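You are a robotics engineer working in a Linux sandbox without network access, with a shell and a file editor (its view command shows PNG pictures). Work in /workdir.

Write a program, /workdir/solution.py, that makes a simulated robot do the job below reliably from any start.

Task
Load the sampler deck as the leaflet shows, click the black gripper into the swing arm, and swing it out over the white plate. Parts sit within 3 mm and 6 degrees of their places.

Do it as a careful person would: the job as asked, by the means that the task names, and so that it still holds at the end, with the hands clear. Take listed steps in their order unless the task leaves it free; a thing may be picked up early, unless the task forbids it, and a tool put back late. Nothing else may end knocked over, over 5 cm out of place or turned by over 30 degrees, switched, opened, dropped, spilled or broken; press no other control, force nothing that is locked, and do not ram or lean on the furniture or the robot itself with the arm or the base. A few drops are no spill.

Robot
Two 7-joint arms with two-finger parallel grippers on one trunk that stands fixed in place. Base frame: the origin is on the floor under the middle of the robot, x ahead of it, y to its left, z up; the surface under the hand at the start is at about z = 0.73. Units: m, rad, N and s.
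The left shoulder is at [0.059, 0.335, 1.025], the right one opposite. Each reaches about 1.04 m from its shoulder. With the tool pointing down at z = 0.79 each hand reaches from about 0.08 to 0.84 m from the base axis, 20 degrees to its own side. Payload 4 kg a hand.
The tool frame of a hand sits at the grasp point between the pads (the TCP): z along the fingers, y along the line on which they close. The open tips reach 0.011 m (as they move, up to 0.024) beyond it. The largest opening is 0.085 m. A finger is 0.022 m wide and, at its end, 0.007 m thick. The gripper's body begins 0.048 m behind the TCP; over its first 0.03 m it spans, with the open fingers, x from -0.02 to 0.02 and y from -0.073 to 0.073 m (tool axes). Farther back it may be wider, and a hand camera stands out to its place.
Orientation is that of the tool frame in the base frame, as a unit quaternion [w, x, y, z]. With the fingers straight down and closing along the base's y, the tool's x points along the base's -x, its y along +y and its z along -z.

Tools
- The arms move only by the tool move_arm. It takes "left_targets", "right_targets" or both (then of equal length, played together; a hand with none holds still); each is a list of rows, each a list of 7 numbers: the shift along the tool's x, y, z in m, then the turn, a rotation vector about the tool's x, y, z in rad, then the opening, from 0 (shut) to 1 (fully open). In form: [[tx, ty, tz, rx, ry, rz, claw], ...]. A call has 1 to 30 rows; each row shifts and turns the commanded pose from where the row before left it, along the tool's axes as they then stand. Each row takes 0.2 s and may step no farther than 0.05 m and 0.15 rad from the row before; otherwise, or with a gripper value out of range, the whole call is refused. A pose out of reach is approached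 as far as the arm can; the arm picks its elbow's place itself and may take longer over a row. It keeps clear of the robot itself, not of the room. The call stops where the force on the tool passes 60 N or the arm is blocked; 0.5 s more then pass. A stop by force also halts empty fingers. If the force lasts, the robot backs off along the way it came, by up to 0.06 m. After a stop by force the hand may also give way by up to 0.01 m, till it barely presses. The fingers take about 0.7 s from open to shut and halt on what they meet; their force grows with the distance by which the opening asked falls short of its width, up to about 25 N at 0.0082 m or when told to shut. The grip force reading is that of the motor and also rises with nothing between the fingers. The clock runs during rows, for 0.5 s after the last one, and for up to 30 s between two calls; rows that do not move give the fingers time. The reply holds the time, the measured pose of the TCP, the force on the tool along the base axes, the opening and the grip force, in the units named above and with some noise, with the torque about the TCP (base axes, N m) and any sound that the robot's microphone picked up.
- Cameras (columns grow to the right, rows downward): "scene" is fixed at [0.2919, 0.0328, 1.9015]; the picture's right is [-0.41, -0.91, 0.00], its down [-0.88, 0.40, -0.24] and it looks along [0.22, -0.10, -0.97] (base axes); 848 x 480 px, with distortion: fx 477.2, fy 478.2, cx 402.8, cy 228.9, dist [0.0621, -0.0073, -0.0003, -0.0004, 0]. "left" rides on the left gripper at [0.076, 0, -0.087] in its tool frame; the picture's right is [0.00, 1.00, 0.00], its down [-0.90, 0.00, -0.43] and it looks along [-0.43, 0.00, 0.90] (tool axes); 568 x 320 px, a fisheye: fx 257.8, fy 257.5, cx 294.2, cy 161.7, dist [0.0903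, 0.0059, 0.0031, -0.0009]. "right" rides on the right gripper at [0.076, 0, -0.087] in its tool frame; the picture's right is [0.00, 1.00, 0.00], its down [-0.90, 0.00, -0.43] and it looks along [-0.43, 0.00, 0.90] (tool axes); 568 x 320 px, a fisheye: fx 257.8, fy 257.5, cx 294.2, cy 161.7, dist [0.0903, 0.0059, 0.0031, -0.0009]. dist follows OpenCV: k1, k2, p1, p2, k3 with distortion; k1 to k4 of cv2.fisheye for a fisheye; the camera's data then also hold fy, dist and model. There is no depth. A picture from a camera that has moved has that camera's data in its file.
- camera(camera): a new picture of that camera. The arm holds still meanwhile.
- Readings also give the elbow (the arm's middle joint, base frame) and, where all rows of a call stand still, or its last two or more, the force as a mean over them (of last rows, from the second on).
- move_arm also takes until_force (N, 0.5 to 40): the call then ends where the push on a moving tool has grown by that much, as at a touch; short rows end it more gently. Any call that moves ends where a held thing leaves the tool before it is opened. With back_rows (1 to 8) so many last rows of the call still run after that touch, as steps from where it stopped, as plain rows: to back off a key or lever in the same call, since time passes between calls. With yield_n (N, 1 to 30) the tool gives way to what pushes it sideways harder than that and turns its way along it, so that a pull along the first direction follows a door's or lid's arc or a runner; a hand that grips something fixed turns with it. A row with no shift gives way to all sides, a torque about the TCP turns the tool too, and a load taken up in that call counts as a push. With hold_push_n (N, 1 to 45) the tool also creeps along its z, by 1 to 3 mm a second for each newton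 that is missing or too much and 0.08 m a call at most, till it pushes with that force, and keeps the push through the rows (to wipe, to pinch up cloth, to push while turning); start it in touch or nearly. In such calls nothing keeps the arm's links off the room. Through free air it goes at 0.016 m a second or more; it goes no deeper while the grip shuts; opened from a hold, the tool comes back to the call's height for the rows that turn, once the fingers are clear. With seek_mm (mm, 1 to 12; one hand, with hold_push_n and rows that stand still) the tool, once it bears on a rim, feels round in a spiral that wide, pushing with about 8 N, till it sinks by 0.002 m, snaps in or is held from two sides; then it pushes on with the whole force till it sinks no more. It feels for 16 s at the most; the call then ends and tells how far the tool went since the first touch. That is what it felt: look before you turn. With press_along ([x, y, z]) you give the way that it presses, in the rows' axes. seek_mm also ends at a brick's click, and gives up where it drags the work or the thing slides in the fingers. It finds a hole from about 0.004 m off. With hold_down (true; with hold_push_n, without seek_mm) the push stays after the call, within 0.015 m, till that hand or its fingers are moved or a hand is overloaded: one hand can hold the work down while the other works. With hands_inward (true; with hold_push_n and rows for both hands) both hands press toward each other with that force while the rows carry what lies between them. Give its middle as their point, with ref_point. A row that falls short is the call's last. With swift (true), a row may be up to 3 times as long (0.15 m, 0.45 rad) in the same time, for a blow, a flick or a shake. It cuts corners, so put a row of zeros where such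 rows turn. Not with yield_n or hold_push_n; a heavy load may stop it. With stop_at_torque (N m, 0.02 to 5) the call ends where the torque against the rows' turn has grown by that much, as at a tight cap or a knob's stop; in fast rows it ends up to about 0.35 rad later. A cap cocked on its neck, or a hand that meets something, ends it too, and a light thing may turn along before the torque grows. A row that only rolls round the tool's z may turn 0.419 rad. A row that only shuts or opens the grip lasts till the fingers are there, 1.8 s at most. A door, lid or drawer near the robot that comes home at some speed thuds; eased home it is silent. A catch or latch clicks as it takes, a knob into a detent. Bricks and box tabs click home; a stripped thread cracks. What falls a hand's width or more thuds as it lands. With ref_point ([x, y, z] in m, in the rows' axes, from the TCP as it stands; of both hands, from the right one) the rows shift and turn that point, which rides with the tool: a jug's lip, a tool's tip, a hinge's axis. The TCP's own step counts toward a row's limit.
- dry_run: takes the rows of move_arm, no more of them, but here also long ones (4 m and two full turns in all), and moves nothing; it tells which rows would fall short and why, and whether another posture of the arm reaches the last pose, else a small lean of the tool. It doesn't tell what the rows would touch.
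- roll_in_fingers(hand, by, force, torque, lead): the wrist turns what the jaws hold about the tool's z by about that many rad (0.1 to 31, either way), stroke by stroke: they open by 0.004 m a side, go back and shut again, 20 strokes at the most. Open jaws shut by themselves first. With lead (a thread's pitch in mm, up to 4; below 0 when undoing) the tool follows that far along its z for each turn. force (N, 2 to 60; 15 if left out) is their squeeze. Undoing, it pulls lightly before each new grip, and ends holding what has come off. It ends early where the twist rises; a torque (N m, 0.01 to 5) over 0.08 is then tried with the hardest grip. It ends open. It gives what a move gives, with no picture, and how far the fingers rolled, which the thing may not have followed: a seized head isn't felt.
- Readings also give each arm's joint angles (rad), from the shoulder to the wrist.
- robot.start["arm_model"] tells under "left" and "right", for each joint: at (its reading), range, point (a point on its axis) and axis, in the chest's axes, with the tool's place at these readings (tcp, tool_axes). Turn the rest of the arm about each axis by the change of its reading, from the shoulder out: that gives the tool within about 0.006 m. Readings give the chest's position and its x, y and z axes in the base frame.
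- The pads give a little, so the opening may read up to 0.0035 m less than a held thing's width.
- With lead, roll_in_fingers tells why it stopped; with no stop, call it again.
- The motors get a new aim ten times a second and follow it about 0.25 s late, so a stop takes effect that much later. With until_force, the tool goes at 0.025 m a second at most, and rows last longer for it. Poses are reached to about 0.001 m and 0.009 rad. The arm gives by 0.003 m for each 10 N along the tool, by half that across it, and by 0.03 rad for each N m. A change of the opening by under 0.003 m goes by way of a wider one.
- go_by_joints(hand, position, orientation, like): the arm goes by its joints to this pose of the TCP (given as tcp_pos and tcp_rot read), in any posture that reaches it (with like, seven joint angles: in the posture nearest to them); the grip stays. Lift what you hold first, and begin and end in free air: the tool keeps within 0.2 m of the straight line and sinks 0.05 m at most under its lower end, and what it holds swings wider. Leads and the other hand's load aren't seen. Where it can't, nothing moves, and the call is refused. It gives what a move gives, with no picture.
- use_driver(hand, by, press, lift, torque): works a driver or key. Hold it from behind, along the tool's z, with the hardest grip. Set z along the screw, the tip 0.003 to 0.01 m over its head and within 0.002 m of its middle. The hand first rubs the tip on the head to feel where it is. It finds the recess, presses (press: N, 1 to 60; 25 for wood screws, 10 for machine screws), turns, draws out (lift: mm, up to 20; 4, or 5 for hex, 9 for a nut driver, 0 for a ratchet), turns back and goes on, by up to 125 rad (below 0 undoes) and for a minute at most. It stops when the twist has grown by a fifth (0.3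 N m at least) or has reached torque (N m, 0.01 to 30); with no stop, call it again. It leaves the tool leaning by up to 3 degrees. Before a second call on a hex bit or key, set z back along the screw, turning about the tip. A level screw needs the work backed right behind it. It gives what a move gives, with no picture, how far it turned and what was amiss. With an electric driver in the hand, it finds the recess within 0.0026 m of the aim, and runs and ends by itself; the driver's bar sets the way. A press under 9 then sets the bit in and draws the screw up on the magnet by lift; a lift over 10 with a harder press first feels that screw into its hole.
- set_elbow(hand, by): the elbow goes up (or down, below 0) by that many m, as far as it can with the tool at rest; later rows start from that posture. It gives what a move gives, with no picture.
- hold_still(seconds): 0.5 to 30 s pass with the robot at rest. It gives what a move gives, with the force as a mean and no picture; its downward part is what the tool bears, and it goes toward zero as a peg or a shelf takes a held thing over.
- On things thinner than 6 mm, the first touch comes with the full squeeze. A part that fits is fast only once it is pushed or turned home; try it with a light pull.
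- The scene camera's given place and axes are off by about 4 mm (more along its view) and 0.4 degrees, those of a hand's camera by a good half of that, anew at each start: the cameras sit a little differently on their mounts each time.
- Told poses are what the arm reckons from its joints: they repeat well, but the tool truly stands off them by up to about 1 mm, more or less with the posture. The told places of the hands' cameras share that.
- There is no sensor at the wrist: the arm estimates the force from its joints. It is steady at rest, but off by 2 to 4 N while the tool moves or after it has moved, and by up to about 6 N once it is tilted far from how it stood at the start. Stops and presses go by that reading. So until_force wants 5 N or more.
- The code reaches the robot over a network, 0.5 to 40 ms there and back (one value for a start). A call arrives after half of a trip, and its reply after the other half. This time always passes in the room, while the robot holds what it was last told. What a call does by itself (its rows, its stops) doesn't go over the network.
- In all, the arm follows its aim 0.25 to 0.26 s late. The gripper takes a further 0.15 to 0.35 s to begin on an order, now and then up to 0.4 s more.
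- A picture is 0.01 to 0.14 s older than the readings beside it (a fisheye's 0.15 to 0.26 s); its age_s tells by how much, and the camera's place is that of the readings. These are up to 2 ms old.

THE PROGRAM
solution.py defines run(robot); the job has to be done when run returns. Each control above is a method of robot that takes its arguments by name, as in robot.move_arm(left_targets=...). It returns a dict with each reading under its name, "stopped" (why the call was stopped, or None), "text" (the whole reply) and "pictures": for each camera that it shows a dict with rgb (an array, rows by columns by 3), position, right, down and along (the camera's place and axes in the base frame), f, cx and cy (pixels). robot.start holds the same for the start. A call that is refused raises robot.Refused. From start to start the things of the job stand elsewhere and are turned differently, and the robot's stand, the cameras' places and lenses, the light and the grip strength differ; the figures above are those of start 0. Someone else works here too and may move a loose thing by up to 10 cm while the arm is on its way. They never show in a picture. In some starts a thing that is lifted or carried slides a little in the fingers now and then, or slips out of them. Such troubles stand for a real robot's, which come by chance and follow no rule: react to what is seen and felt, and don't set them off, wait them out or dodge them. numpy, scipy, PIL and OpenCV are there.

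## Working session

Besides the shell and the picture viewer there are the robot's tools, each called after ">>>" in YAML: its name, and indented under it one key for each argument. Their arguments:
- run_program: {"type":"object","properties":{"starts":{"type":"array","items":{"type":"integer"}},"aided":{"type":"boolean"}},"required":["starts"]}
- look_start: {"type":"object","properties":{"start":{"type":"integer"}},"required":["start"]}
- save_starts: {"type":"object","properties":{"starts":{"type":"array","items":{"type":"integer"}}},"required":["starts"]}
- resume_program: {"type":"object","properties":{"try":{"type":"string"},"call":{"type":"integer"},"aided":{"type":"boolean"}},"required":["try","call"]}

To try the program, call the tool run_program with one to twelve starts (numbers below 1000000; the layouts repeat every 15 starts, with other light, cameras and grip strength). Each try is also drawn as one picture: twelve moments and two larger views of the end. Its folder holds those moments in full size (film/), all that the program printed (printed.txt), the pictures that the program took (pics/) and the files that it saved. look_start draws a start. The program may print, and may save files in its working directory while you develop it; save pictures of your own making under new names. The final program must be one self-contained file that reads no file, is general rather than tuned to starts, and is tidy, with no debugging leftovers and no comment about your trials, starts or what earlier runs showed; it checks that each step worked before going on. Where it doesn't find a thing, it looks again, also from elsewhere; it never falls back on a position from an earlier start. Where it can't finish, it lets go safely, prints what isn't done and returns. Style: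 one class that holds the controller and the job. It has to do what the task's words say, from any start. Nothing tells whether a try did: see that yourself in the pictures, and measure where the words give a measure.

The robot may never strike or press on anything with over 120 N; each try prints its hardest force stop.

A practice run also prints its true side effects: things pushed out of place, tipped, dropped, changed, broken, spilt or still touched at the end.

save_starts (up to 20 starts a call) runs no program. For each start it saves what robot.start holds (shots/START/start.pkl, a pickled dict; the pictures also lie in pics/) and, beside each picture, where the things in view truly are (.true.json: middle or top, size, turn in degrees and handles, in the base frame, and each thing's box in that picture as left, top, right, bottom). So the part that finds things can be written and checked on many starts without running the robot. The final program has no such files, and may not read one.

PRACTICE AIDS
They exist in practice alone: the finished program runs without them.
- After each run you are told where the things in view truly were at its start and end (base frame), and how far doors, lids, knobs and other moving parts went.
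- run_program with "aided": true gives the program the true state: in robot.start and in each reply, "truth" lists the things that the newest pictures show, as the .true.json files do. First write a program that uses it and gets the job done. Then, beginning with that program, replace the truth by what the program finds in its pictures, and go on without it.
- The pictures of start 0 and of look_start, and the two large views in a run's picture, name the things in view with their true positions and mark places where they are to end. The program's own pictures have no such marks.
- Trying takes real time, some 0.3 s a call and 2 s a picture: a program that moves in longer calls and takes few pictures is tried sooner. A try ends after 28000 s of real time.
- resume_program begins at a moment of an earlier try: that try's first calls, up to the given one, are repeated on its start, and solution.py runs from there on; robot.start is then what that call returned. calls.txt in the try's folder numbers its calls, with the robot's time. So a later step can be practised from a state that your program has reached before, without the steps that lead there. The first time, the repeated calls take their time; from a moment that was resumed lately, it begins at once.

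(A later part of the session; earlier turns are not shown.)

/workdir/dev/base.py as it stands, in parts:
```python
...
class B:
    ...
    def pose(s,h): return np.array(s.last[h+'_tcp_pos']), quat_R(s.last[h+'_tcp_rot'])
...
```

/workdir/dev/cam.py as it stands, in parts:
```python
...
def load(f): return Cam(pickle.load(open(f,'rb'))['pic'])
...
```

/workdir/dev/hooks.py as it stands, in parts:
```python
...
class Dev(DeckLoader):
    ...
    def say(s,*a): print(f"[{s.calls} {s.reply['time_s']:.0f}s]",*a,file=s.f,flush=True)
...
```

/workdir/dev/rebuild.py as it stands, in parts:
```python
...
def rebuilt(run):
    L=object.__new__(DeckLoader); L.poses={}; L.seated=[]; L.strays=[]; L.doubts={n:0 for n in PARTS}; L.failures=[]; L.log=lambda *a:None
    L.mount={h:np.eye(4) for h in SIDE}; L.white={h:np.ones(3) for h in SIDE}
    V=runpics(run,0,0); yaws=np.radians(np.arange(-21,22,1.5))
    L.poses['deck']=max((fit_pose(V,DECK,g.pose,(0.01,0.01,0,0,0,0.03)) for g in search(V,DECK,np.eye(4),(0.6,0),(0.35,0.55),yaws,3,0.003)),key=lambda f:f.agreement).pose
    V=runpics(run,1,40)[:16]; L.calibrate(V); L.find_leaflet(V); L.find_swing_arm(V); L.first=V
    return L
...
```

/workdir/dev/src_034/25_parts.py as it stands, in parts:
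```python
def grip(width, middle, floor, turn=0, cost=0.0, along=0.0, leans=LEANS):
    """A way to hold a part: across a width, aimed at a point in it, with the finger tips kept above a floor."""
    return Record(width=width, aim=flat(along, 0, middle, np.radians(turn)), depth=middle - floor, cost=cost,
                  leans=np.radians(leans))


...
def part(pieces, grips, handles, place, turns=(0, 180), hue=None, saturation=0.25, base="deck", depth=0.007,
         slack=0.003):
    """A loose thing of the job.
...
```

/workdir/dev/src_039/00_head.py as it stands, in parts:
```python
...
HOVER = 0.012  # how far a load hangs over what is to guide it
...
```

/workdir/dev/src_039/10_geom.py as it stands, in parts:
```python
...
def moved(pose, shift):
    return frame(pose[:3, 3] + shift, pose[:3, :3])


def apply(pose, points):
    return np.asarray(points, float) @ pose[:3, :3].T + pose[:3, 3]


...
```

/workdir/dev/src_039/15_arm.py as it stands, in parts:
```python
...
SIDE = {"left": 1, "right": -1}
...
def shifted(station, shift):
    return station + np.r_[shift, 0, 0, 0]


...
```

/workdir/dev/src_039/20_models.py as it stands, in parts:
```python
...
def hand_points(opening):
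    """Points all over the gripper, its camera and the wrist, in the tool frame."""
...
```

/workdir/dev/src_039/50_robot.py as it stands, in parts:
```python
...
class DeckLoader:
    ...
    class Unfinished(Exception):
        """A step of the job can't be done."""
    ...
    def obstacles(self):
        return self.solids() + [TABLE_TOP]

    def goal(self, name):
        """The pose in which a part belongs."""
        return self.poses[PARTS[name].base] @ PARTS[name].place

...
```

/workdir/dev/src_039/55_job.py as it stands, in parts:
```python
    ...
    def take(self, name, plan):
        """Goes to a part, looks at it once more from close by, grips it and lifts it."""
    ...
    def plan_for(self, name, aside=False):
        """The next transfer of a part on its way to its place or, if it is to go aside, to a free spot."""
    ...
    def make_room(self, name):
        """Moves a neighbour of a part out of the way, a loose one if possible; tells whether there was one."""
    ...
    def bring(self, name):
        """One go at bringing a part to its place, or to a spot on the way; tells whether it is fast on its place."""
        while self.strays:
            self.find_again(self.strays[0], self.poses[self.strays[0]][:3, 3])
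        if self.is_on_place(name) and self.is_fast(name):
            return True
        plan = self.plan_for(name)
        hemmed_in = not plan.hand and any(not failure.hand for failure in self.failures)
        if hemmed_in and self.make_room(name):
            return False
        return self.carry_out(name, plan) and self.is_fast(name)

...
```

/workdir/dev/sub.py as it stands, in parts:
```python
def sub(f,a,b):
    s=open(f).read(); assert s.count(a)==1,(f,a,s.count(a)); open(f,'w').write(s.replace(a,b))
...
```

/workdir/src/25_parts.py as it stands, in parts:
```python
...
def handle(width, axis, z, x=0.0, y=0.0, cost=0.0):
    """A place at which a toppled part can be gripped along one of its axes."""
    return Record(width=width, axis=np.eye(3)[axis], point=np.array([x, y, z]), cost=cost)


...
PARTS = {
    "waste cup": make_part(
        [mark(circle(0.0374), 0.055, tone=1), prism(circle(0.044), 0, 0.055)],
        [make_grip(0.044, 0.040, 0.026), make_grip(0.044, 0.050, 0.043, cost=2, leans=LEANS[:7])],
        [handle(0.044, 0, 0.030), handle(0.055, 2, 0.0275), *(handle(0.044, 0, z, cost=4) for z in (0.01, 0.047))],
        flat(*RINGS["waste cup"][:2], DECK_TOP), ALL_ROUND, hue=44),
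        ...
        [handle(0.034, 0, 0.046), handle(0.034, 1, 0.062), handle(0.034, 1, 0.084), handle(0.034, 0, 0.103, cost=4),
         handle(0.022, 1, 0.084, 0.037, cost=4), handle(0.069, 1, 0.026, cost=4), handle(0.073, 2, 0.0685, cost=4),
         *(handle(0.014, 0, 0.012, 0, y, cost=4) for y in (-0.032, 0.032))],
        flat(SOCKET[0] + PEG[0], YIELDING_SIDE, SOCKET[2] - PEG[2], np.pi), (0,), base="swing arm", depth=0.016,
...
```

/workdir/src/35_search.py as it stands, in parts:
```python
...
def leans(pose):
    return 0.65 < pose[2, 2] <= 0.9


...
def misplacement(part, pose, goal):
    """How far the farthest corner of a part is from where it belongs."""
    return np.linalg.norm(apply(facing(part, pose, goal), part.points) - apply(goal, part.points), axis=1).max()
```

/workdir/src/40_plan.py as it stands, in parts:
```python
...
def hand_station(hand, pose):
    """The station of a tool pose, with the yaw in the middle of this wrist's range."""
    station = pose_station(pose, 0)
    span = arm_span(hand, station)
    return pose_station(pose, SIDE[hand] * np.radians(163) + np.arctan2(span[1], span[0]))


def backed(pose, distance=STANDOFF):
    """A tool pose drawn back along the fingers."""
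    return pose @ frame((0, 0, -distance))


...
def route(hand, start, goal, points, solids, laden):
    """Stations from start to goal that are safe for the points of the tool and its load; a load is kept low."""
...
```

```bash
cd /workdir && cat src/50_robot.py; cat dev/t41.py; cat dev/both.sh
```

```text
# ---------------------------------------------------------------- the job

class DeckLoader:
    """Finds the parts, loads the sampler deck, mounts the gripper and swings it over the plate."""

    class Setback(Exception):
        """An attempt went wrong and has to be made anew."""

    class Unfinished(Exception):
        """A step of the job can't be done."""

    def __init__(self, robot):
        self.robot = robot
        self.station = {hand: np.array([0, 0, 0, side * (np.pi - robot.start[hand + "_joint angles"][6]), 0, 0])
                        for hand, side in SIDE.items()}
        self.opening = {hand: OPEN for hand in SIDE}
        self.mount = {hand: np.eye(4) for hand in SIDE}  # how each camera sits off its told pose
        self.white = {hand: np.ones(3) for hand in SIDE}  # each camera's colour cast
        self.poses = {}  # where things were last seen
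        self.seated = []  # the parts that are on their places
        self.strays = []  # the parts that have to be found again
        self.doubts = {name: 0 for name in PARTS}  # how often each part was missed where it was expected
        self.failures = []  # the plans that failed in the present step
        self.jams = 0  # how often the present part has stopped on a rim
        self.clicked = False  # whether the socket's catch was heard to take
        self.load = None  # what is in the fingers
        self.reply = None
        self.note(robot.start)

    # ------------------------------------------------------------ moving

    def note(self, reply):
        """Takes in the robot's latest readings."""
        self.reply = reply
        self.clicked = self.clicked or "snap" in str(reply.get("heard", ""))
        for hand in SIDE:
            self.station[hand] = pose_station(told_tool(reply, hand), self.station[hand][3])

    def tool(self, hand):
        return station_pose(self.station[hand])

    def station_for(self, hand, pose):
        return pose_station(pose, self.station[hand][3])

    def move(self, paths, still=0, step=0.047, **options):
        """Leads hands through lists of stations, then rests for some rows. Tells whether nothing stopped them."""
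        tracks = {hand: interpolate([self.station[hand], *path], step) for hand, path in paths.items()}
        count = max(map(len, tracks.values())) + still
        tracks = {hand: [self.station[hand], *track, *[track[-1]] * (count - len(track))]
                  for hand, track in tracks.items()}
        for first in range(0, count, 30):
            pieces = {hand: track[first:first + 31] for hand, track in tracks.items()}
            rows = {hand + "_targets": tool_rows(piece, self.opening[hand]) for hand, piece in pieces.items()}
            reply = self.robot.move_arm(**rows, **options)
            arrived = not reply["stopped"]
            for hand, piece in pieces.items():
                misses = [pose_distance(station_pose(station), told_tool(reply, hand)) for station in piece]
                self.station[hand] = piece[np.argmin(misses)]
                arrived = arrived and misses[-1] < 0.02
            self.note(reply)
            if not arrived:
                return False
        return True

    def press(self, hand, station, step):
        """Moves gently to a station; one stop may be noise in the force, a second one is a touch."""
        return any(self.move({hand: [station]}, step=step, until_force=force) for force in (8, 10))

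    def set_fingers(self, hand, opening):
        self.opening[hand] = opening
        self.move({hand: []}, still=6)

    def travel(self, hand, goal, still=SETTLE):
        """Leads a hand, with what it holds, round all known things to a station."""
        sag = posture(hand, self.station[hand]).elbow - self.reply[hand + "_elbow"][2]
        if sag > 0.025 and not self.load:
            self.note(self.robot.set_elbow(hand=hand, by=float(sag)))
        points = hand_points(round(max(self.opening[hand], self.reply[hand + "_opening"]), 3))[::2]
        if self.load:
            outline = self.load.part.points
            points = np.r_[points, apply(inverse(self.load.hold), np.r_[outline, outline - (0, 0, 0.008)])]
        path = route(hand, self.station[hand], goal, points, self.obstacles(), bool(self.load))
        if path is None:
            raise self.Setback("no free way was found")
        if not self.move({hand: path}, still):
            raise self.Setback(self.reply["stopped"] or "the hand fell short of its goal")

    def park(self, hand):
        station = np.array([0.41, 0.56 * SIDE[hand], 1.0, np.pi * SIDE[hand], 0, 0])
        if np.linalg.norm(self.station[hand] - station) > 0.05:
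            self.travel(hand, station, still=0)
        self.turn_shoulder_forward(hand)

    def park_both(self):
        for hand in SIDE:
            with suppress(self.Setback):
                self.park(hand)

    def turn_shoulder_forward(self, hand):
        """Brings an arm whose shoulder is turned backward into the posture in which it reaches across the table."""
        joints, position, orientation = (self.reply[hand + key] for key in ("_joint angles", "_tcp_pos", "_tcp_rot"))
        if abs(joints[0]) > np.pi / 2 and joints[1] < 0:
            with suppress(self.robot.Refused):
                self.note(self.robot.go_by_joints(hand=hand, position=position, orientation=orientation,
                                                  like=[0, 0.5, 0, joints[3], 0, *joints[5:]]))

    def draw_back(self, hand):
        self.move({hand: [within_reach(hand, self.station_for(hand, backed(self.tool(hand))))]}, SETTLE, 0.02)

    def let_go(self, hand, opening):
        self.load = None
        self.set_fingers(hand, opening)
        self.draw_back(hand)

    # ------------------------------------------------------------ looking

    def view_of(self, hand, picture):
        view = make_view(picture, hand, self.tool(hand), self.reply[hand + "_opening"])
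        view.pose, view.white = view.told @ self.mount[hand], self.white[hand]
        return view

    def look(self, hand):
        return self.view_of(hand, self.robot.camera(camera=hand)["pictures"][hand])

    def look_with_both(self, left, right):
        self.move({"left": [left], "right": [right]}, still=SETTLE)
        return [self.look(hand) for hand in SIDE]

    def look_around(self, point, distance=0.3):
        """Pictures of a place from three sides, taken by the hand that is nearer."""
        hand = "left" if point[1] > 0 else "right"
        with suppress(self.Setback):
            self.park(OTHER[hand])
        self.opening[hand] = OPEN
        views = []
        for yaw, lean_x, lean_y in ((115, 10, 0), (180, 0, 0), (245, 10, 0)):
            with suppress(self.Setback):
                self.travel(hand, viewpoint(hand, point, distance, SIDE[hand] * yaw, lean_x, lean_y))
            views.append(self.look(hand))
        return views

    def survey(self, turn=0):
        """Pictures of the whole table, with both hands turned by some degrees from their usual way."""
        views = []
        for x, y, lean in ((-0.19, 0.13, 0), (0, 0.13, 20), (0.17, 0.13, 35), (0.17, -0.09, 35), (0, -0.09, 20),
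                           (-0.19, -0.09, 0)):
            stations = [viewpoint(hand, self.on_deck((x, y + 0.24 * side, 0)), 0.38, (180 + turn) * side, lean)
                        for hand, side in SIDE.items()]
            views += self.look_with_both(*stations)
        return views

    def on_deck(self, points):
        return apply(self.poses["deck"], points)

    def work_area(self):
        """The middle of the part of the table on which loose parts are looked for, and how far it spans."""
        return self.on_deck((0.02, 0.02, 0))[:2], (0.38, 0.52)

    def things(self, *without):
        """The shapes and poses of everything known, except the named things."""
        fixtures = [(model, self.poses["deck"] @ pose) for model, pose in FIXTURES]
        return fixtures + [(MODELS[name], pose) for name, pose in self.poses.items() if name not in without]

    def solids(self, *without):
        return [solid for thing in self.things(*without) for solid in placed_solids(*thing)]

    def obstacles(self):
        return self.solids() + [TABLE_TOP]

    def goal(self, name):
        """The pose in which a part belongs."""
        return self.poses[PARTS[name].base] @ PARTS[name].place

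    def register(self, view, others=()):
        """Corrects a view by the deck and what is seated on it; returns the correction."""
        fixed = scene([(MODELS[name], self.poses[name]) for name in ("deck", "swing arm", *self.seated)])
        fit = fit_pose([view], fixed, np.eye(4), (0.001,) * 3 + (0.004,) * 3, (4, 2.5, 1.5), others, axes=view.tool)
        correction = inverse(fit.pose)
        view.pose, view.tool = correction @ view.pose, correction @ view.tool
        return correction

    # ------------------------------------------------------------ finding things

    def find_deck(self):
        """Looks for the deck in the first pictures and, till it is found, from other places over the table."""
        views = [self.view_of(hand, self.robot.start["pictures"][hand]) for hand in SIDE]
        yaws = np.radians(np.arange(-21, 22, 1.5))
        for aim in (None, (0.6, 0.0), (0.6, 0.15), (0.6, -0.15), (0.45, 0.0)):
            if aim:
                stations = [viewpoint(hand, (aim[0], aim[1] + 0.15 * side, TABLE), 0.42, 180 * side, 15)
                            for hand, side in SIDE.items()]
                views = self.look_with_both(*stations)
            guesses = search(views, DECK, np.eye(4), (0.6, 0), (0.35, 0.55), yaws, 3, 0.003)
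            fits = [fit_pose(views, DECK, guess.pose, (0.01, 0.01, 0, 0, 0, 0.03)) for guess in guesses]
            best = max(fits, key=lambda fit: fit.agreement, default=None)
            if best and best.agreement > LIKELY:
                self.poses["deck"] = best.pose
                return
        raise self.Unfinished("the deck was not found")

    def calibrate(self, views):
        """Fits the deck's place and the way both cameras sit on their mounts to all the pictures at once."""
        start = self.poses["deck"]

        def unpack(x):
            return start @ flat(x[0], x[1], 0, x[2]), {"left": frame(x[3:6], x[6:9]), "right": frame(x[9:12], x[12:])}

        def errors(x):
            deck, mount = unpack(x)
            return np.concatenate([edge_errors(m, deck, m.view.told @ mount[m.view.hand]) for m in matches])

        x = np.zeros(15)
        sigma = np.array([0.01, 0.01, 0.03] + 2 * ([0.002] * 3 + [0.004] * 3))
        for reach in (7, 5, 3, 2, 1.5):
            matches = [m for m in (match_edges(view, DECK, self.poses["deck"], reach) for view in views) if m]
            x = robust_solve(errors, np.concatenate([match.weight for match in matches]), x, sigma, 0.6 * reach)
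            self.poses["deck"], self.mount = unpack(x)
            for view in views:
                view.pose = view.told @ self.mount[view.hand]
        table = self.on_deck([(x, y, 0) for x in np.arange(-0.3, 0.13, 0.02) for y in np.arange(-0.42, 0.45, 0.02)
                              if abs(x) > 0.12 or abs(y) > 0.19])
        for hand in SIDE:
            self.white[hand] = white_balance([view for view in views if view.hand == hand], table)
        for view in views:
            view.white = self.white[view.hand]

    def find_leaflet(self, views):
        """Finds the leaflet's stand behind the deck, which the hands have to keep clear of."""
        feet = search(views, LEAFLET, np.eye(4), self.on_deck((0.18, -0.05, 0))[:2], (0.07, 0.12),
                      np.radians(np.arange(-12, 13, 1.5)), 1, 0.003)
        for foot in feet:
            near = nearest_views(views, foot.pose, 8)
            fits = [fit_pose(near, LEAFLET, foot.pose @ flat(0, y), (0.005, 0.02, 0, 0, 0, 0.02), (9, 5, 2.5, 1.5))
                    for y in np.arange(-0.135, 0.14, 0.015)]
            self.poses["leaflet"] = max(fits, key=lambda fit: fit.agreement).pose

    def find_swing_arm(self, views):
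        """Finds the angle of the swing arm, by the gripper too once that is in it."""
        pivot = self.poses["deck"] @ flat(*PIVOT, 0, -np.pi / 2)
        mounted = "black gripper" in self.seated
        model = scene([(SWING_ARM, np.eye(4))] + [(MODELS["black gripper"], PARTS["black gripper"].place)] * mounted)
        near, others = nearest_views(views, pivot, 6), self.solids("swing arm", *["black gripper"] * mounted)
        fits = [fit_pose(near, model, pivot @ flat(0, 0, 0, -angle), (0, 0, 0, 0, 0, 0.1), others=others)
                for angle in np.radians(np.arange(0, 91, 5))]
        arm = max(fits, key=lambda fit: fit.agreement).pose
        self.poses["swing arm"] = pivot if abs(wrap(heading(arm) - heading(pivot))) < AT_STOP else arm
        if mounted:
            self.poses["black gripper"] = self.goal("black gripper")

    def find_parts(self, views):
        """Looks for the parts that are not yet known, standing anywhere on the table."""
        for name in SEARCH_ORDER:
            if name not in self.poses:
                fit = locate(views, PARTS[name], *self.work_area(), self.solids())
                self.log("note", name, "found %.2f" % fit.merit)
                if fit.merit > FOUND:
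                    self.poses[name] = fit.pose

    def find_all(self):
        """Finds the deck, calibrates the cameras on it and finds everything else; looks again for what is missing."""
        self.find_deck()
        for hand in SIDE:
            self.turn_shoulder_forward(hand)
        views = []
        for yaw, lean in ((90, -15), (270, 15)):
            views += self.look_with_both(viewpoint("left", self.on_deck((-0.04, 0.15, 0)), 0.3, yaw, 10, lean),
                                         viewpoint("right", self.on_deck((-0.04, -0.15, 0)), 0.3, yaw - 360, 10, lean))
        views += self.survey()
        self.calibrate(views)
        self.find_leaflet(views)
        self.find_swing_arm(views)
        self.find_parts(views)
        for turn in (50, -50):
            if not set(PARTS) <= set(self.poses):
                self.find_parts(self.survey(turn))
        missing = [name for name in PARTS if name not in self.poses]
        if missing:
            raise self.Unfinished("not found: " + ", ".join(missing))

    def notice_strays(self, view):
        """Notes the loose parts that have left their places in a picture; tells whether there are any."""
        for name in PARTS:
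            if name in self.poses and name not in self.seated + self.strays and self.doubts[name] < 3:
                if is_gone(view, PARTS[name], self.poses[name], self.solids(name)):
                    self.log("note", name, "STRAY")
                    self.doubts[name] += 1
                    self.strays.append(name)
        return bool(self.strays)

    def find_astray(self, name, views, centre, span):
        """The best fit of a part on its place, or standing or lying on the table or the deck."""
        for view in views[:3]:
            self.notice_strays(view)
        part, goal = PARTS[name], self.goal(name)
        best = fit_resting(nearest_views(views, goal), part, goal, self.solids("deck"))
        if best.merit < SURE:
            known = scene(self.things(*self.strays))
            views = [unexplained(view, known) for view in views]
            best = likeliest([best, locate_fallen(views, part, centre, span, self.poses["deck"], known.solids)])
        self.log("astray", name, best)
        return best

    def find_again(self, name, last):
        """Looks for a part round the place where it was last and, unless it is plainly there, all over the table."""
        self.strays = [other for other in self.strays if other != name]
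        self.poses.pop(name, None)
        best = self.find_astray(name, self.look_around((*last[:2], TABLE)), last[:2], (0.17, 0.17))
        for turn in (0, 50):
            if best.merit < LIKELY or (turn == 0 and len(self.failures) > 1):
                self.park_both()
                best = likeliest([best, self.find_astray(name, self.survey(turn), *self.work_area())])
        if best.merit < FOUND:
            raise self.Unfinished(f"the {name} was lost")
        self.poses[name] = best.pose

exec(open('/workdir/dev/lib.py').read())
C=pickle.load(open('/workdir/dev/drops.pkl','rb')); C.append((122,'black gripper',pickle.load(open('/workdir/dev/case122.pkl','rb'))))
bad=[int(l.split()[0]) for l in open('/workdir/dev/t40_base.txt') if ' ok ' not in l]+[780]
def grippable(P,start,solids):
    r=set()
    for g in (P.grips if stands(start) else toppled_grips(P,start)):
        if g.width in r: continue
        for lean in g.leans:
            if best_end(P,[start],hold_pose(g,lean),g.width,solids,SIDE): r.add(g.width); break
    return r
for i in bad[int(sys.argv[1])::int(sys.argv[2])]:
    s,n,poses=C[i]
    L=object.__new__(DeckLoader); L.poses=poses; P=PARTS[n]; ok=grippable(P,poses[n],L.solids(n)+[TABLE_TOP]); why='ok'
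    if not ok:
        stay=[PARTS[n].base]+[PARTS[o].base for o in list(PARTS)[:list(PARTS).index(n)]]
        why='ROOM' if grippable(P,poses[n],L.solids(n,*[o for o in PARTS if o not in stay])+[TABLE_TOP]) else 'NO'
    print(i,s,n.replace(' ','_'),why,ok or '',np.round(apply(inverse(poses['deck'])@poses[n],P.middle),3).tolist(),np.round(poses[n][2,:3],2).tolist(),flush=True)
#!/bin/bash
cd /workdir; export OMP_NUM_THREADS=1 OPENBLAS_NUM_THREADS=1
python3 $1 0 2 > /tmp/o0 2>&1 & python3 $1 1 2 > /tmp/o1 2>&1; wait; sort -n /tmp/o0 /tmp/o1 > /tmp/o
```

```bash
cd /workdir && cat dev/sub.py && sed -n 245,275p src/35_search.py && python3 - <<'E'
exec(open('dev/sub.py').read())
sub('src/25_parts.py',"""         handle(0.022, 1, 0.084, 0.037, cost=4), handle(0.069, 1, 0.026, cost=4), handle(0.073, 2, 0.0685, cost=4),
""","""         handle(0.022, 1, 0.084, 0.037, cost=4), handle(0.069, 1, 0.026, cost=4),
""")
E
grep -n "leans(" src/*.py
```

```text
def sub(f,a,b):
    s=open(f).read(); assert s.count(a)==1,(f,a,s.count(a)); open(f,'w').write(s.replace(a,b))
def between(f,a,b,new):
    s=open(f).read(); i=s.index(a); j=s.index(b,i); open(f,'w').write(s[:i]+new+s[j:])
        planes = ConvexHull(part.model.corners).equations
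        feet = middle - (planes @ np.r_[middle, 1])[:, None] * planes[:, :3]
        ups = -planes[(feet @ planes[:, :3].T + planes[:, 3]).max(1) < 1e-6, :3]
    rests = [np.eye(4)]
    for up in ups:
        if all((rest @ flat(0, 0, 0, turn))[2, :3] @ up < 0.98 for rest in rests for turn in part.turns):
            axis = unit(np.cross(up, (0, 0, 1))) if up[2] > -0.999 else np.eye(3)[0]
            pose = frame(rotation=axis * np.arccos(np.clip(up[2], -1, 1)))
            rests.append(moved(pose, -np.r_[apply(pose, middle)[:2], apply(pose, part.model.corners)[:, 2].min()]))
    return rests


def stands(pose):
    return pose[2, 2] > 0.9


def leans(pose):
    return 0.65 < pose[2, 2] <= 0.9


def facing(part, pose, goal):
    """Of the poses in which a part looks the same, the one nearest to the goal."""
    turn = heading(inverse(pose) @ goal)
    return pose @ flat(0, 0, 0, turn - (0 if part.round else wrap(turn, 2 * np.pi / len(part.turns))))


def misplacement(part, pose, goal):
    """How far the farthest corner of a part is from where it belongs."""
    return np.linalg.norm(apply(facing(part, pose, goal), part.points) - apply(goal, part.points), axis=1).max()


src/35_search.py:261:def leans(pose):
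src/40_plan.py:12:    grips = list(part.grips) if leans(pose) else []
src/40_plan.py:138:    if leans(pose):
```

```bash
cd /workdir && python3 - <<'E'
exec(open('dev/sub.py').read())
sub('src/35_search.py',"def leans(pose):","def is_leaning(pose):")
sub('src/40_plan.py',"list(part.grips) if leans(pose)","list(part.grips) if is_leaning(pose)")
sub('src/40_plan.py',"    if leans(pose):","    if is_leaning(pose):")
sub('src/55_job.py',"""        hemmed_in = not plan.hand and any(not failure.hand for failure in self.failures)
        if hemmed_in and self.make_room(name):
            return False
""","""        hemmed_in = 0 if plan.hand else sum(not failure.hand for failure in self.failures)
        if hemmed_in and self.make_room(name):
            return False
        if hemmed_in > 2:
            raise self.Unfinished(f"no grip was found for the {name}")
""")
E
cat dev/lib.py; cat build.sh final.sh; cat dev/t40.py
```

```text
import sys,pickle,glob,json,os,time
exec(''.join(open(f).read() for f in sorted(glob.glob('/workdir/src/*.py'))))
np.set_printoptions(precision=4,suppress=True,linewidth=160)
def tool_of(r,h):
    q=r[h+'_tcp_rot']; return frame(r[h+'_tcp_pos'],Rotation.from_quat([*q[1:],q[0]]).as_matrix())
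def loadv(f):
    d=pickle.load(open(f,'rb')); r=d['r']; p=d['pic']
    n=os.path.basename(f); h=d.get('hand') or ('left' if n[0] in 'th' else 'right')
    tool=make_view(p).told@inverse(frame([.0758,0,-.0865],[-0.3485,-0.3485,1.5428]))
    v=make_view(p,h,tool,d.get('opening',OPEN)); v.truth={t['name']:t for t in d.get('truth') or []}; v.name=os.path.basename(f)[:-4]
    return v
def save(f,im): cv2.imwrite(f,np.ascontiguousarray(im[:,:,::-1]))
def overlay(v,items,sc=4,box=None,reach=2,size=None,mask=False):
    ms=[m for m in (match_edges(v,s,T,reach) for s,T in items) if m]
    uv=np.concatenate([m.target-m.offset[:,None]*m.across for m in ms]) if ms else np.array([[284,160.]])
    if size:
        c=(uv.min(0)+uv.max(0))/2; sc=min(size/(np.ptp(uv,axis=0).max()+16),10); o=c-size/sc/2; wh=(size,size)
    else: o=np.zeros(2); wh=(int(v.rgb.shape[1]*sc),int(v.rgb.shape[0]*sc))
    rgb=v.rgb.copy()
    if mask: rgb[~v.clear,0]=200
    im=cv2.warpAffine(rgb,np.float32([[sc,0,-o[0]*sc],[0,sc,-o[1]*sc]]),wh,flags=cv2.INTER_CUBIC)
    for m in ms:
        p=m.target-m.offset[:,None]*m.across
        for a,w,of in zip(p,m.weight,m.offset):
            cv2.circle(im,tuple(((a-o)*sc*16).astype(int)),18,(0,255,0) if w>.3 and abs(of)<.8 else (255,0,255),-1,cv2.LINE_AA,4)
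    cv2.putText(im,getattr(v,'name',''),(3,14),0,.5,(255,255,0),1)
    return im
def tile(ims,cols):
    ims=list(ims)
    while len(ims)%cols: ims.append(ims[0]*0)
    return np.vstack([np.hstack(ims[i:i+cols]) for i in range(0,len(ims),cols)])
def rectify(v,T,w,h,res):
    u=(np.arange(int(round(w/res)))+.5)*res-w/2; t=h/2-(np.arange(int(round(h/res)))+.5)*res
    P=apply(T,np.stack([*np.meshgrid(u,t),np.zeros((len(t),len(u)))],-1)); uv=project(v,P).astype(np.float32)
    return cv2.remap(v.rgb,uv[...,0],uv[...,1],cv2.INTER_CUBIC)
def grid(im,res,step=0.01):
    im=im.copy(); h,w=im.shape[:2]; ov=im.copy()
    for i in range(-80,81):
        c=(255,0,255) if i%5==0 else (0,255,255)
        x=int(round(w/2+i*step/res-.5)); y=int(round(h/2+i*step/res-.5))
        cv2.line(ov,(x,0),(x,h),c,1); cv2.line(ov,(0,y),(w,y),c,1)
    return cv2.addWeighted(im,0.7,ov,0.3,0)
MOUNTS=pickle.load(open('/workdir/dev/mounts.pkl','rb'))
def cal(f,s):
    v=loadv(f); m=MOUNTS[s][1][v.hand]; v.pose=v.told@frame(m[:3],m[3:]); return v
def loadset(s):
    d=pickle.load(open(f'/workdir/set/{s}.pkl','rb')); V=[]
    for i,(p,h,tool,op) in enumerate(d['rec']):
        v=make_view(p,h,tool,op); v.pose=v.told@d['mount'][h]; v.name=f'{s}/{i}'; V.append(v)
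    return Record(views=V,truth=d['truth'],deck=d['deck'],mount=d['mount'],s=s)
def mosaic(V,T,w,h,res):
    u=(np.arange(int(round(w/res)))+.5)*res-w/2; t=h/2-(np.arange(int(round(h/res)))+.5)*res
    P=apply(T,np.stack([*np.meshgrid(u,t),np.zeros((len(t),len(u)))],-1)); best=np.zeros(P.shape[:2]); im=np.zeros(P.shape,np.uint8)
    for v in V:
        uv=project(v,P); q=unit(v.pose[:3,3]-P)[...,2]*in_sight(v,uv); m=q>best; best[m]=q[m]; im[m]=lookup(v.rgb,uv)[m]
    return im
TN=lambda n:{'black gripper':'plate gripper'}.get(n,n.replace(' tube',' cryo tube'))
def tpose(n,T):
    t=T[TN(n)]; a=np.radians(t['yaw'])
    if n=='black gripper': return flat(*t['centre'][:2],TABLE,a)@flat(-.0155,0)
    return flat(*t['centre'][:2],TABLE,a+np.pi/2)
def perr(n,pose,true):
    e=np.linalg.norm((pose-true)[:2,3])*1000
    a=0 if PARTS[n].round else np.degrees(abs(wrap(heading(pose)-heading(true),2*np.pi/len(PARTS[n].turns))))
    return e,a
def balance(d):
    g=apply(d.deck,[(x,y,0) for x in np.arange(-.3,.13,.02) for y in np.arange(-.42,.45,.02) if abs(x)>.12 or abs(y)>.19])
    for h in SIDE:
        w=white_balance([v for v in d.views[:16] if v.hand==h],g)
        for v in d.views:
            if v.hand==h: v.white=w
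    return d
def runview(run,n):
    d=pickle.load(open(f'/workdir/runs/{run}/v{n:03}.pkl','rb')); v=Record(**d['view']); v.image=cv2.GaussianBlur(v.rgb.astype(np.float32),(0,0),0.6); v.name=f'{run}/{n}'; v.d=d
    return v
#!/bin/bash
cd /workdir; cat src/*.py "$@" > solution.py; python -m py_compile solution.py && wc -l solution.py
#!/bin/bash
cd /workdir
cat src/*.py | grep -v '^\s*self\.log(' | python -c "
import sys
s=sys.stdin.read(); stub='\n    def log(self, *a):\n        pass\n'; assert s.count(stub)==1
open('solution.py','w').write(s.replace(stub,''))"
python -m py_compile solution.py && wc -l solution.py && md5sum solution.py
exec(open('/workdir/dev/lib.py').read())
C=pickle.load(open('/workdir/dev/drops.pkl','rb')); only=os.environ.get('ONLY','')
def grippable(P,start,solids):
    for g in (P.grips if stands(start) else toppled_grips(P,start)):
        for lean in g.leans:
            if best_end(P,[start],hold_pose(g,lean),g.width,solids,SIDE): return True
    return False
for i in range(int(sys.argv[1]),len(C),int(sys.argv[2])):
    s,n,poses=C[i]
    if only not in n: continue
    L=object.__new__(DeckLoader); L.poses=poses; P=PARTS[n]; ok=grippable(P,poses[n],L.solids(n)+[TABLE_TOP]); why='ok'
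    if not ok:
        stay=[PARTS[n].base]+[PARTS[o].base for o in list(PARTS)[:list(PARTS).index(n)]]
        why='ROOM' if grippable(P,poses[n],L.solids(n,*[o for o in PARTS if o not in stay])+[TABLE_TOP]) else 'NO'
    print(i,s,n.replace(' ','_'),why,np.round(apply(inverse(poses['deck'])@poses[n],P.middle),3).tolist(),np.round(poses[n][2,:3],2).tolist(),flush=True)
```

```bash
cd /workdir && cat > dev/t42.py <<'E'
exec(open('/workdir/dev/lib.py').read())
C=pickle.load(open('/workdir/dev/drops.pkl','rb')); C.append((122,'black gripper',pickle.load(open('/workdir/dev/case122.pkl','rb'))))
bad=[780]+[int(l.split()[0]) for l in open('/workdir/dev/t40_base.txt') if ' ok ' not in l]
for i in bad[int(sys.argv[1])::int(sys.argv[2])]:
    s,n,poses=C[i]
    L=object.__new__(DeckLoader); L.poses=dict(poses); L.failures=[]; P=PARTS[n]; out=[]; t=time.time()
    for step in range(5):
        plan=L.plan_for(n)
        if not plan.hand: out.append('NOPLAN'); break
        start=L.poses[n]; h=plan.hand
        park=np.array([0.41, 0.56 * SIDE[h], 1.0, np.pi * SIDE[h], 0, 0])
        a=hand_station(h,backed(start@plan.take.turn@plan.hold))
        r1=route(h,park,a,hand_points(round(plan.take.opening,3))[::2],L.obstacles(),False)
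        del L.poses[n]
        b=shifted(hand_station(h,start@plan.take.turn@plan.hold),(0,0,HOVER+0.007))
        c=hand_station(h,moved(plan.leave.pose@plan.leave.turn@plan.hold,(0,0,P.depth+HOVER)))
        pts=np.r_[hand_points(round(plan.grip.width,3))[::2],apply(inverse(plan.hold),np.r_[P.points,P.points-(0,0,.008)])]
        r2=route(h,b,c,pts,L.obstacles(),True)
        out.append('%s w%.3f c%.0f %s%s'%(h[0],plan.grip.width,plan.cost,'' if r1 is not None else 'NOROUTE1','' if r2 is not None else 'NOROUTE2'))
        L.poses[n]=plan.leave.pose
        if plan.final: out.append('DONE'); break
    print(i,s,n.replace(' ','_'),out,'%.0fs'%(time.time()-t),flush=True)
E
timeout 560 dev/both.sh dev/t42.py; cat /tmp/o
```

```text
2 0 waste_cup ['NOPLAN'] 4s
24 0 purple_tube ['NOPLAN'] 3s
45 0 black_gripper ['r w0.014 c8 ', 'l w0.034 c5 ', 'r w0.034 c1 ', 'DONE'] 12s
91 1 plate_cover ['r w0.032 c5 ', 'r w0.032 c4 ', 'DONE'] 6s
93 1 black_gripper ['r w0.014 c6 ', 'r w0.034 c4 ', 'r w0.034 c2 ', 'DONE'] 11s
130 2 green_tube ['NOPLAN'] 2s
147 2 black_gripper ['r w0.014 c6 ', 'l w0.034 c5 ', 'r w0.034 c1 ', 'DONE'] 8s
154 2 black_gripper ['r w0.034 c9 ', 'r w0.034 c1 ', 'DONE'] 11s
159 3 waste_cup ['NOPLAN'] 4s
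208 4 waste_cup ['NOPLAN'] 11s
215 4 dye_vial ['NOPLAN'] 2s
233 4 purple_tube ['NOPLAN'] 6s
287 5 green_tube ['NOPLAN'] 5s
290 5 red_tube ['l w0.018 c13 ', 'l w0.016 c5 ', 'l w0.018 c1 ', 'DONE'] 9s
294 5 assay_plate ['NOPLAN'] 9s
312 6 waste_cup ['l w0.044 c15 ', 'r w0.044 c2 ', 'l w0.044 c1 ', 'DONE'] 68s
376 7 blue_trough ['NOPLAN'] 7s
388 7 purple_tube ['l w0.016 c16 ', 'l w0.016 c5 ', 'l w0.018 c1 ', 'DONE'] 13s
395 7 red_tube ['NOPLAN'] 6s
410 7 black_gripper ['r w0.069 c7 ', 'l w0.034 c3 ', 'r w0.034 c1 ', 'DONE'] 41s
422 8 dye_vial ['NOPLAN'] 2s
443 8 green_tube ['NOPLAN'] 3s
462 8 black_gripper ['r w0.034 c10 ', 'l w0.034 c5 ', 'r w0.034 c1 ', 'DONE'] 18s
492 9 purple_tube ['NOPLAN'] 6s
494 9 green_tube ['l w0.018 c7 ', 'l w0.018 c1 ', 'DONE'] 9s
495 9 green_tube ['l w0.018 c11 ', 'l w0.018 c1 ', 'DONE'] 8s
498 9 red_tube ['NOPLAN'] 4s
499 9 red_tube ['l w0.016 c17 ', 'l w0.018 c1 ', 'DONE'] 13s
505 9 plate_cover ['r w0.008 c4 ', 'l w0.032 c4 ', 'DONE'] 5s
511 9 black_gripper ['r w0.034 c10 ', 'r w0.034 c1 ', 'DONE'] 6s
548 10 yellow_tube ['NOPLAN'] 2s
549 10 yellow_tube ['NOPLAN'] 1s
556 10 plate_cover ['NOPLAN'] 1s
557 10 plate_cover ['r w0.008 c3 ', 'r w0.032 c4 ', 'DONE'] 13s
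596 11 purple_tube ['NOPLAN'] 5s
597 11 purple_tube ['NOPLAN'] 6s
630 12 dye_vial ['NOPLAN'] 5s
661 12 plate_cover ['r w0.008 c4 ', 'r w0.032 c4 ', 'DONE'] 7s
694 13 orange_trough ['NOPLAN'] 4s
700 13 purple_tube ['NOPLAN'] 1s
716 13 black_gripper ['NOPLAN'] 5s
727 13 black_gripper ['r w0.069 c8 ', 'l w0.034 c4 ', 'l w0.034 c1 ', 'r w0.034 c1 ', 'DONE'] 18s
771 14 black_gripper ['r w0.069 c5 ', 'l w0.034 c4 ', 'l w0.034 c1 ', 'r w0.034 c1 ', 'DONE'] 13s
780 122 black_gripper ['r w0.014 c9 ', 'l w0.034 c5 ', 'r w0.034 c1 ', 'DONE'] 14s
```

```bash
cd /workdir && ls dev/*.py | tr '\n' ' '; echo; cat dev/hooks.py; echo -------; cat dev/drop.py; echo ------; cat dev/rebuild.py; ls runs | tail -30
```

```text
dev/base.py dev/cam.py dev/collect.py dev/dg.py dev/drop.py dev/ends.py dev/exp.py dev/final_035.py dev/final_039.py dev/fit2.py dev/fitdeck.py dev/fitparts.py dev/held.py dev/hooks.py dev/jr.py dev/lib.py dev/lint.py dev/mkastray.py dev/mkcarry.py dev/mkdrops.py dev/ps.py dev/pv.py dev/rebuild.py dev/res.py dev/sheet.py dev/show.py dev/sol_014.py dev/sol_015.py dev/sol_017.py dev/sol_018.py dev/sol_021.py dev/sol_032.py dev/sub.py dev/t1.py dev/t10.py dev/t11.py dev/t12.py dev/t13.py dev/t13b.py dev/t14.py dev/t15.py dev/t16.py dev/t17.py dev/t17b.py dev/t2.py dev/t20.py dev/t21.py dev/t22.py dev/t23.py dev/t24.py dev/t25.py dev/t26.py dev/t27.py dev/t28.py dev/t29.py dev/t3.py dev/t30.py dev/t31.py dev/t32.py dev/t33.py dev/t34.py dev/t35.py dev/t36.py dev/t4.py dev/t40.py dev/t41.py dev/t42.py dev/t5.py dev/t6.py dev/t7.py dev/t8.py dev/t9.py dev/vat.py dev/zv.py 


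import pickle, time, traceback
def _mm(x): return np.round(np.asarray(x)*1000,1).tolist()
def _diff(a,b,axes=None):
    R=np.eye(3) if axes is None else axes[:3,:3]; o=b[:3,3] if axes is None else axes[:3,3]; d=a@inverse(b)
    return f"{_mm(R.T@(apply(d,o)-o))} {np.round(np.degrees(R.T@Rotation.from_matrix(d[:3,:3]).as_rotvec()),1).tolist()}"
_TN=lambda n:{'black gripper':'plate gripper'}.get(n,n.replace(' tube',' cryo tube'))
class Dev(DeckLoader):
    def __init__(s,robot):
        s.f=open('log.txt','w'); s.j=open('joints.txt','w'); s.n=0; s.hand='left'; s.truth={}; s.fresh={}; s.calls=0; s.extra=None
        class R:
            start=robot.start; Refused=robot.Refused
            def __getattr__(_,k):
                def call(**kw):
                    r=getattr(robot,k)(**kw); s.calls+=1
                    if r.get('truth') is not None and k=='camera':
                        s.fresh={t['name']:t for t in r['truth']}; s.truth.update(s.fresh)
                    if r.get('stopped') and 'as much as was asked' not in r['stopped']: s.say('    STOP',r['stopped'][:200])
                    if r.get('heard'): s.say('    HEARD',r['heard'])
                    odd=[x[:230] for x in r['text'].split('\n') if any(w in x.lower() for w in('sound','reach','sank','heard'))]
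                    if odd and k!='dry_run': s.say('   ',k,odd)
                    if 'left_joint angles' in r: print(s.calls,k,*(x for h in SIDE for x in (r[h+'_tcp_pos'],r[h+'_joint angles'],r[h+'_elbow'])),file=s.j,flush=True)
                    return r
                return call
        super().__init__(R())
    def say(s,*a): print(f"[{s.calls} {s.reply['time_s']:.0f}s]",*a,file=s.f,flush=True)
    def look(s,hand):
        v=super().look(hand); s.n+=1; s.hand=hand
        pickle.dump(dict(view={k:x for k,x in vars(v).items() if k!='image'},poses=s.poses,seated=s.seated,truth=s.truth,fresh=s.fresh,extra=s.extra),open(f'v{s.n:03}.pkl','wb')); return v
    def true(s,name,pose,axes=None):
        t=s.fresh.get(_TN(name))
        if not t: return ''
        c=PARTS[name].model.corners; c=apply(pose,(c.min(0)+c.max(0))/2); R=np.eye(3) if axes is None else axes[:3,:3]
        return f"TRUE-est {np.round((t['centre']-c)@R*1000).astype(int).tolist()} tilt {t['tilt']}"
    def log(s,kind,name,*a):
        h=s.hand; r=s.reply; F=f"F{r[h+'_wrist_force']} op{r[h+'_opening']} g{r[h+'_grip_force']}"
        if kind=='plan':
            p=a[0]; s.extra=(name,vars(p.grip),p.hold); s.say('=====',name,p.hand,'w',p.grip.width,'turn',round(np.degrees(heading(p.grip.aim))),'final' if p.final else 'RELAY','lean %.0f cost %.1f'%(np.degrees(np.arccos(np.clip(-p.hold[2,2],-1,1)))*np.sign(p.hold[2,0]),p.cost),_mm([p.take.opening,p.leave.opening]))
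        elif kind in('take','held','inspect'): s.say(kind,name[:9] if kind=='inspect' else '',f'v{s.n}',_diff(a[0].pose,*a[1:]),'agr %.2f m %.2f n%d'%(a[0].agreement,getattr(a[0],'merit',-1),a[0].count),s.true(name,a[0].pose,*a[2:]))
        elif kind=='astray': f=a[0]; s.say(kind,name,'m %.2f'%f.merit,_mm(f.pose[:3,3]),'up %.2f'%f.pose[2,2],s.true(name,f.pose))
        elif kind=='grip': s.say(kind,F)
        elif kind=='align': s.say(kind,_mm(a[0]),'reg',_diff(a[1]@a[2].tool,a[2].tool))
        elif kind=='seat': s.say(kind,_mm(a[0]),F)
        else: s.say(kind,name,*a)
def run(robot):
    d=Dev(robot)
    try: d.run()
    except Exception: print(traceback.format_exc()[-400:]); d.say(traceback.format_exc()[-900:])
-------

_rng=np.random.default_rng(int(abs(1e6*0)))
class Drop(Dev):
    def travel(s,hand,goal,still=SETTLE):
        if s.load and s.load.name not in s.dropped and s.rng.random()<s.chance:
            s.dropped.append(s.load.name); move=s.move
            def cut(paths,still=0,step=0.047,**kw):
                tr=interpolate([s.station[hand],*paths[hand]]); k=max(1,int(round(len(tr)*s.rng.uniform(*s.span))))
                del s.move
                s.move({hand:tr[:k]}); s.say('DROP',s.load.name,k,len(tr),_mm((s.tool(hand)@inverse(s.load.hold))[:3,3]))
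                s.opening[hand]=min(s.load.grip.width+0.014,OPEN); s.move({hand:[]},3); s.opening[hand]=0; s.move({hand:[]},5)
                return False
            s.move=cut
        elif s.load: s.dropped.append(s.load.name)
        super().travel(hand,goal,still)
    def bring(s,name):
        if s.calls>800: raise Unfinished('practice call limit')
        return super().bring(name)
def run(robot):
    d=Drop(robot); d.dropped=[]; d.lost=[]; d.rng=np.random.default_rng(int(abs(robot.start['left_tcp_pos'][0]*1e4))); d.chance=CHANCE; d.span=SPAN
    try: d.run()
    except Exception: print(traceback.format_exc()[-400:]); d.say(traceback.format_exc()[-900:])
------
# rebuilds the program's knowledge from the pictures of a plain run
exec(open('/workdir/dev/lib.py').read())
from PIL import Image
CAM=frame([.0758,0,-.0865],[-0.3485,-0.3485,1.5428])
def runpics(run,a,b,opening=OPEN):
    V=[]
    for f in sorted(glob.glob(f'/workdir/runs/{run}/pics/*.png')):
        n,h=os.path.basename(f)[:-4].split('_')
        if a<=int(n)<=b and h in SIDE:
            p=json.load(open(f[:-4]+'.json')); p['rgb']=np.array(Image.open(f).convert('RGB'))
            tool=make_view(p).told@inverse(CAM); v=make_view(p,h,tool,opening); v.name=n+h[0]; v.white=np.ones(3); V.append(v)
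    return V
def rebuilt(run):
    L=object.__new__(DeckLoader); L.poses={}; L.seated=[]; L.strays=[]; L.doubts={n:0 for n in PARTS}; L.failures=[]; L.log=lambda *a:None
    L.mount={h:np.eye(4) for h in SIDE}; L.white={h:np.ones(3) for h in SIDE}
    V=runpics(run,0,0); yaws=np.radians(np.arange(-21,22,1.5))
    L.poses['deck']=max((fit_pose(V,DECK,g.pose,(0.01,0.01,0,0,0,0.03)) for g in search(V,DECK,np.eye(4),(0.6,0),(0.35,0.55),yaws,3,0.003)),key=lambda f:f.agreement).pose
    V=runpics(run,1,40)[:16]; L.calibrate(V); L.find_leaflet(V); L.find_swing_arm(V); L.first=V
    return L
def calibrated(L,V):
    for v in V: v.pose=v.told@L.mount[v.hand]; v.white=L.white[v.hand]
    return V
034_start67
035_start100
035_start101
035_start102
035_start103
035_start104
035_start105
035_start106
035_start107
035_start108
035_start109
035_start110
035_start111
036_start101
036_start103
036_start106
037_start103
038_start103
039_start112
039_start113
039_start114
039_start115
039_start116
039_start117
039_start118
039_start119
039_start120
039_start121
039_start122
039_start123
```

```bash
cd /workdir && ls runs/039_start122 | head; cat runs/039_start122/printed.txt; wc -l runs/039_start122/calls.txt; grep -n -i "slip\|left the\|thud\|stopp" runs/039_start122/calls.txt | head -20; tail -5 runs/039_start122/calls.txt | cut -c1-250
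```

```text
calls.txt
film
film.png
pics
printed.txt
solution.py
Setback with the black gripper: stopped in row 28 (right hand): the held thing left the tool; the commanded pose is now the measured one.
Setback with the black gripper: it can't be gripped.
Setback with the black gripper: it can't be gripped.
Setback with the black gripper: it can't be gripped.
Setback with the black gripper: it can't be gripped.
Setback with the black gripper: it can't be gripped.
Setback with the black gripper: it can't be gripped.
Setback with the black gripper: it can't be gripped.
Setback with the black gripper: it can't be gripped.
Setback with the black gripper: it can't be gripped.
Setback with the black gripper: it can't be gripped.
Setback with the black gripper: it can't be gripped.
Stopped: the black gripper would not go to its place. Not done: black gripper, swinging the arm out.
518 runs/039_start122/calls.txt
514 1289.3 s move_arm
515 1289.3 s camera
516 1289.4 s camera
517 1322.4 s move_arm
518 1324.5 s move_arm
```

```bash
cd /workdir && sed -n 255,310p runs/039_start122/calls.txt | awk '{printf "%s:%s:%s ",$1,$2,substr($4,1,1)}'; echo; ls runs/039_start122/pics/*.png | wc -l;  ls runs/039_start122/pics/*.png | xargs -n1 basename | sed 's/.png//' | tr '\n' ' ' | cut -c1-2500; cat runs/039_start122/pics/$(ls runs/039_start122/pics | grep json | sed -n 100p)
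```

```text
255:570.2:m 256:570.2:c 257:587.9:m 258:591.1:m 259:591.1:c 260:591.2:c 261:593.1:m 262:593.2:c 263:593.2:c 264:595.2:m 265:595.2:c 266:595.2:c 267:597.6:m 268:597.6:c 269:597.7:c 270:599.7:m 271:599.7:c 272:599.7:c 273:601.7:m 274:601.7:c 275:601.8:c 276:634.9:m 277:638.2:m 278:638.3:c 279:641.6:m 280:641.7:c 281:645.0:m 282:645.1:c 283:661.4:m 284:664.6:m 285:664.6:c 286:664.7:c 287:666.6:m 288:666.7:c 289:666.7:c 290:668.7:m 291:668.7:c 292:668.8:c 293:671.1:m 294:671.1:c 295:671.2:c 296:673.1:m 297:673.2:c 298:673.2:c 299:675.2:m 300:675.2:c 301:675.3:c 302:706.9:s 303:710.1:m 304:713.4:m 305:713.5:c 306:715.2:s 307:718.6:m 308:718.6:c 309:722.0:m 310:722.1:c 
240
000_left 000_right 000_scene 004_left 005_right 009_left 010_right 012_left 014_right 016_left 017_right 019_left 020_right 023_left 024_right 026_left 027_right 029_left 030_right 034_right 039_right 043_right 049_right 052_right 057_right 060_right 067_right 071_left 075_left 079_left 085_left 088_left 092_left 097_left 103_left 106_left 111_left 115_left 120_left 123_left 127_left 131_left 136_left 140_left 144_left 147_left 153_left 156_left 160_left 163_left 169_left 171_left 176_left 179_left 185_left 187_left 192_left 195_left 200_left 204_right 208_right 211_right 218_right 220_right 224_right 228_right 233_right 235_right 237_right 240_right 242_right 246_right 253_right 255_right 257_right 260_right 262_right 264_right 268_left 269_right 271_left 272_right 274_left 275_right 277_left 278_right 280_left 281_right 283_left 284_right 288_right 291_right 293_right 297_left 298_right 300_left 301_right 303_left 304_right 306_left 307_right 309_left 310_right 312_left 313_right 317_right 319_right 321_right 324_left 325_right 327_left 328_right 331_left 332_right 334_left 335_right 337_left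 338_right 340_left 341_right 346_right 349_right 351_right 354_left 355_right 357_left 358_right 360_left 361_right 364_left 365_right 367_left 368_right 370_left 371_right 375_right 377_right 379_right 382_left 383_right 385_left 386_right 388_left 389_right 391_left 392_right 394_left 395_right 397_left 398_right 402_right 405_right 407_right 410_left 411_right 413_left 414_right 416_left 417_right 419_left 420_right 422_left 423_right 425_left 426_right 431_right 433_right 435_right 438_left 439_right 441_left 442_right 444_left 445_right 447_left 448_right 450_left 451_right 453_left 454_right 458_right 461_right 463_right 466_left 467_right 469_left 470_right 472_left 473_right 475_left 476_right 478_left 479_right 481_left 482_right 486_right 488_right 490_right 493_left 494_right 496_left 497_right 499_left 500_right 502_left 503_right 505_left 506_right 508_left 509_right 514_right 517_right 519_right 522_left 523_right 525_left 526_right 528_left 529_right 531_left 532_right 534_left 535_right 537_left 538_right 542_right 544_right 546_right 549_left 550_right 552_left 553_right 555_left 556_right 558_left 559_right 561_left 562_right 564_left 565_right 
{"position": [0.6817, 0.0907, 1.1041], "right": [0.0024, -1.0, -0.003], "down": [-0.9865, -0.0018, -0.1633], "along": [0.1633, 0.0034, -0.9866], "f": 257.8, "cx": 294.2, "cy": 161.7, "fy": 257.5, "dist": [0.0903, 0.0059, 0.0031, -0.0009], "model": "fisheye", "age_s": 0.222}
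```

```bash
cd /workdir && cat > dev/mkres.py <<'E'
exec(open('/workdir/dev/rebuild.py').read())
L=rebuilt('039_start122'); poses=pickle.load(open('/workdir/dev/case122.pkl','rb'))
lit=lambda d:'{'+','.join(f'{k!r}:np.array({np.round(v,6).tolist()})' for k,v in d.items())+'}'
open('/workdir/dev/res122.py','w').write(f'''
class Res(Dev):
    def find_all(s):
        s.poses={lit(poses)}
        s.mount={lit(L.mount)}; s.white={lit(L.white)}
        s.seated=[n for n in PARTS if n!='black gripper']; s.strays=['black gripper']
        s.opening={{h:s.reply[h+'_opening'] for h in SIDE}}
def run(robot):
    d=Res(robot)
    try: d.run()
    except Exception: print(traceback.format_exc()[-400:]); d.say(traceback.format_exc()[-900:])
''')
print(list(poses)); print(np.round(poses['deck']-L.poses['deck'],4))
for n in PARTS:
    L.poses=poses; print(n, round(misplacement(PARTS[n],poses[n],L.goal(n)),4))
E
python3 dev/mkres.py && ./build.sh dev/hooks.py dev/res122.py
```

```text
['deck', 'leaflet', 'swing arm', 'waste cup', 'dye vial', 'tube block', 'blue trough', 'orange trough', 'tip rack', 'purple tube', 'green tube', 'yellow tube', 'red tube', 'assay plate', 'plate cover', 'black gripper']
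[[0. 0. 0. 0.]
 [0. 0. 0. 0.]
 [0. 0. 0. 0.]
 [0. 0. 0. 0.]]
waste cup 0.0
dye vial 0.0
tube block 0.0
blue trough 0.0
orange trough 0.0
tip rack 0.0
purple tube 0.0
green tube 0.0
yellow tube 0.0
red tube 0.0
assay plate 0.0
plate cover 0.0
black gripper 0.1688
1944 solution.py
```

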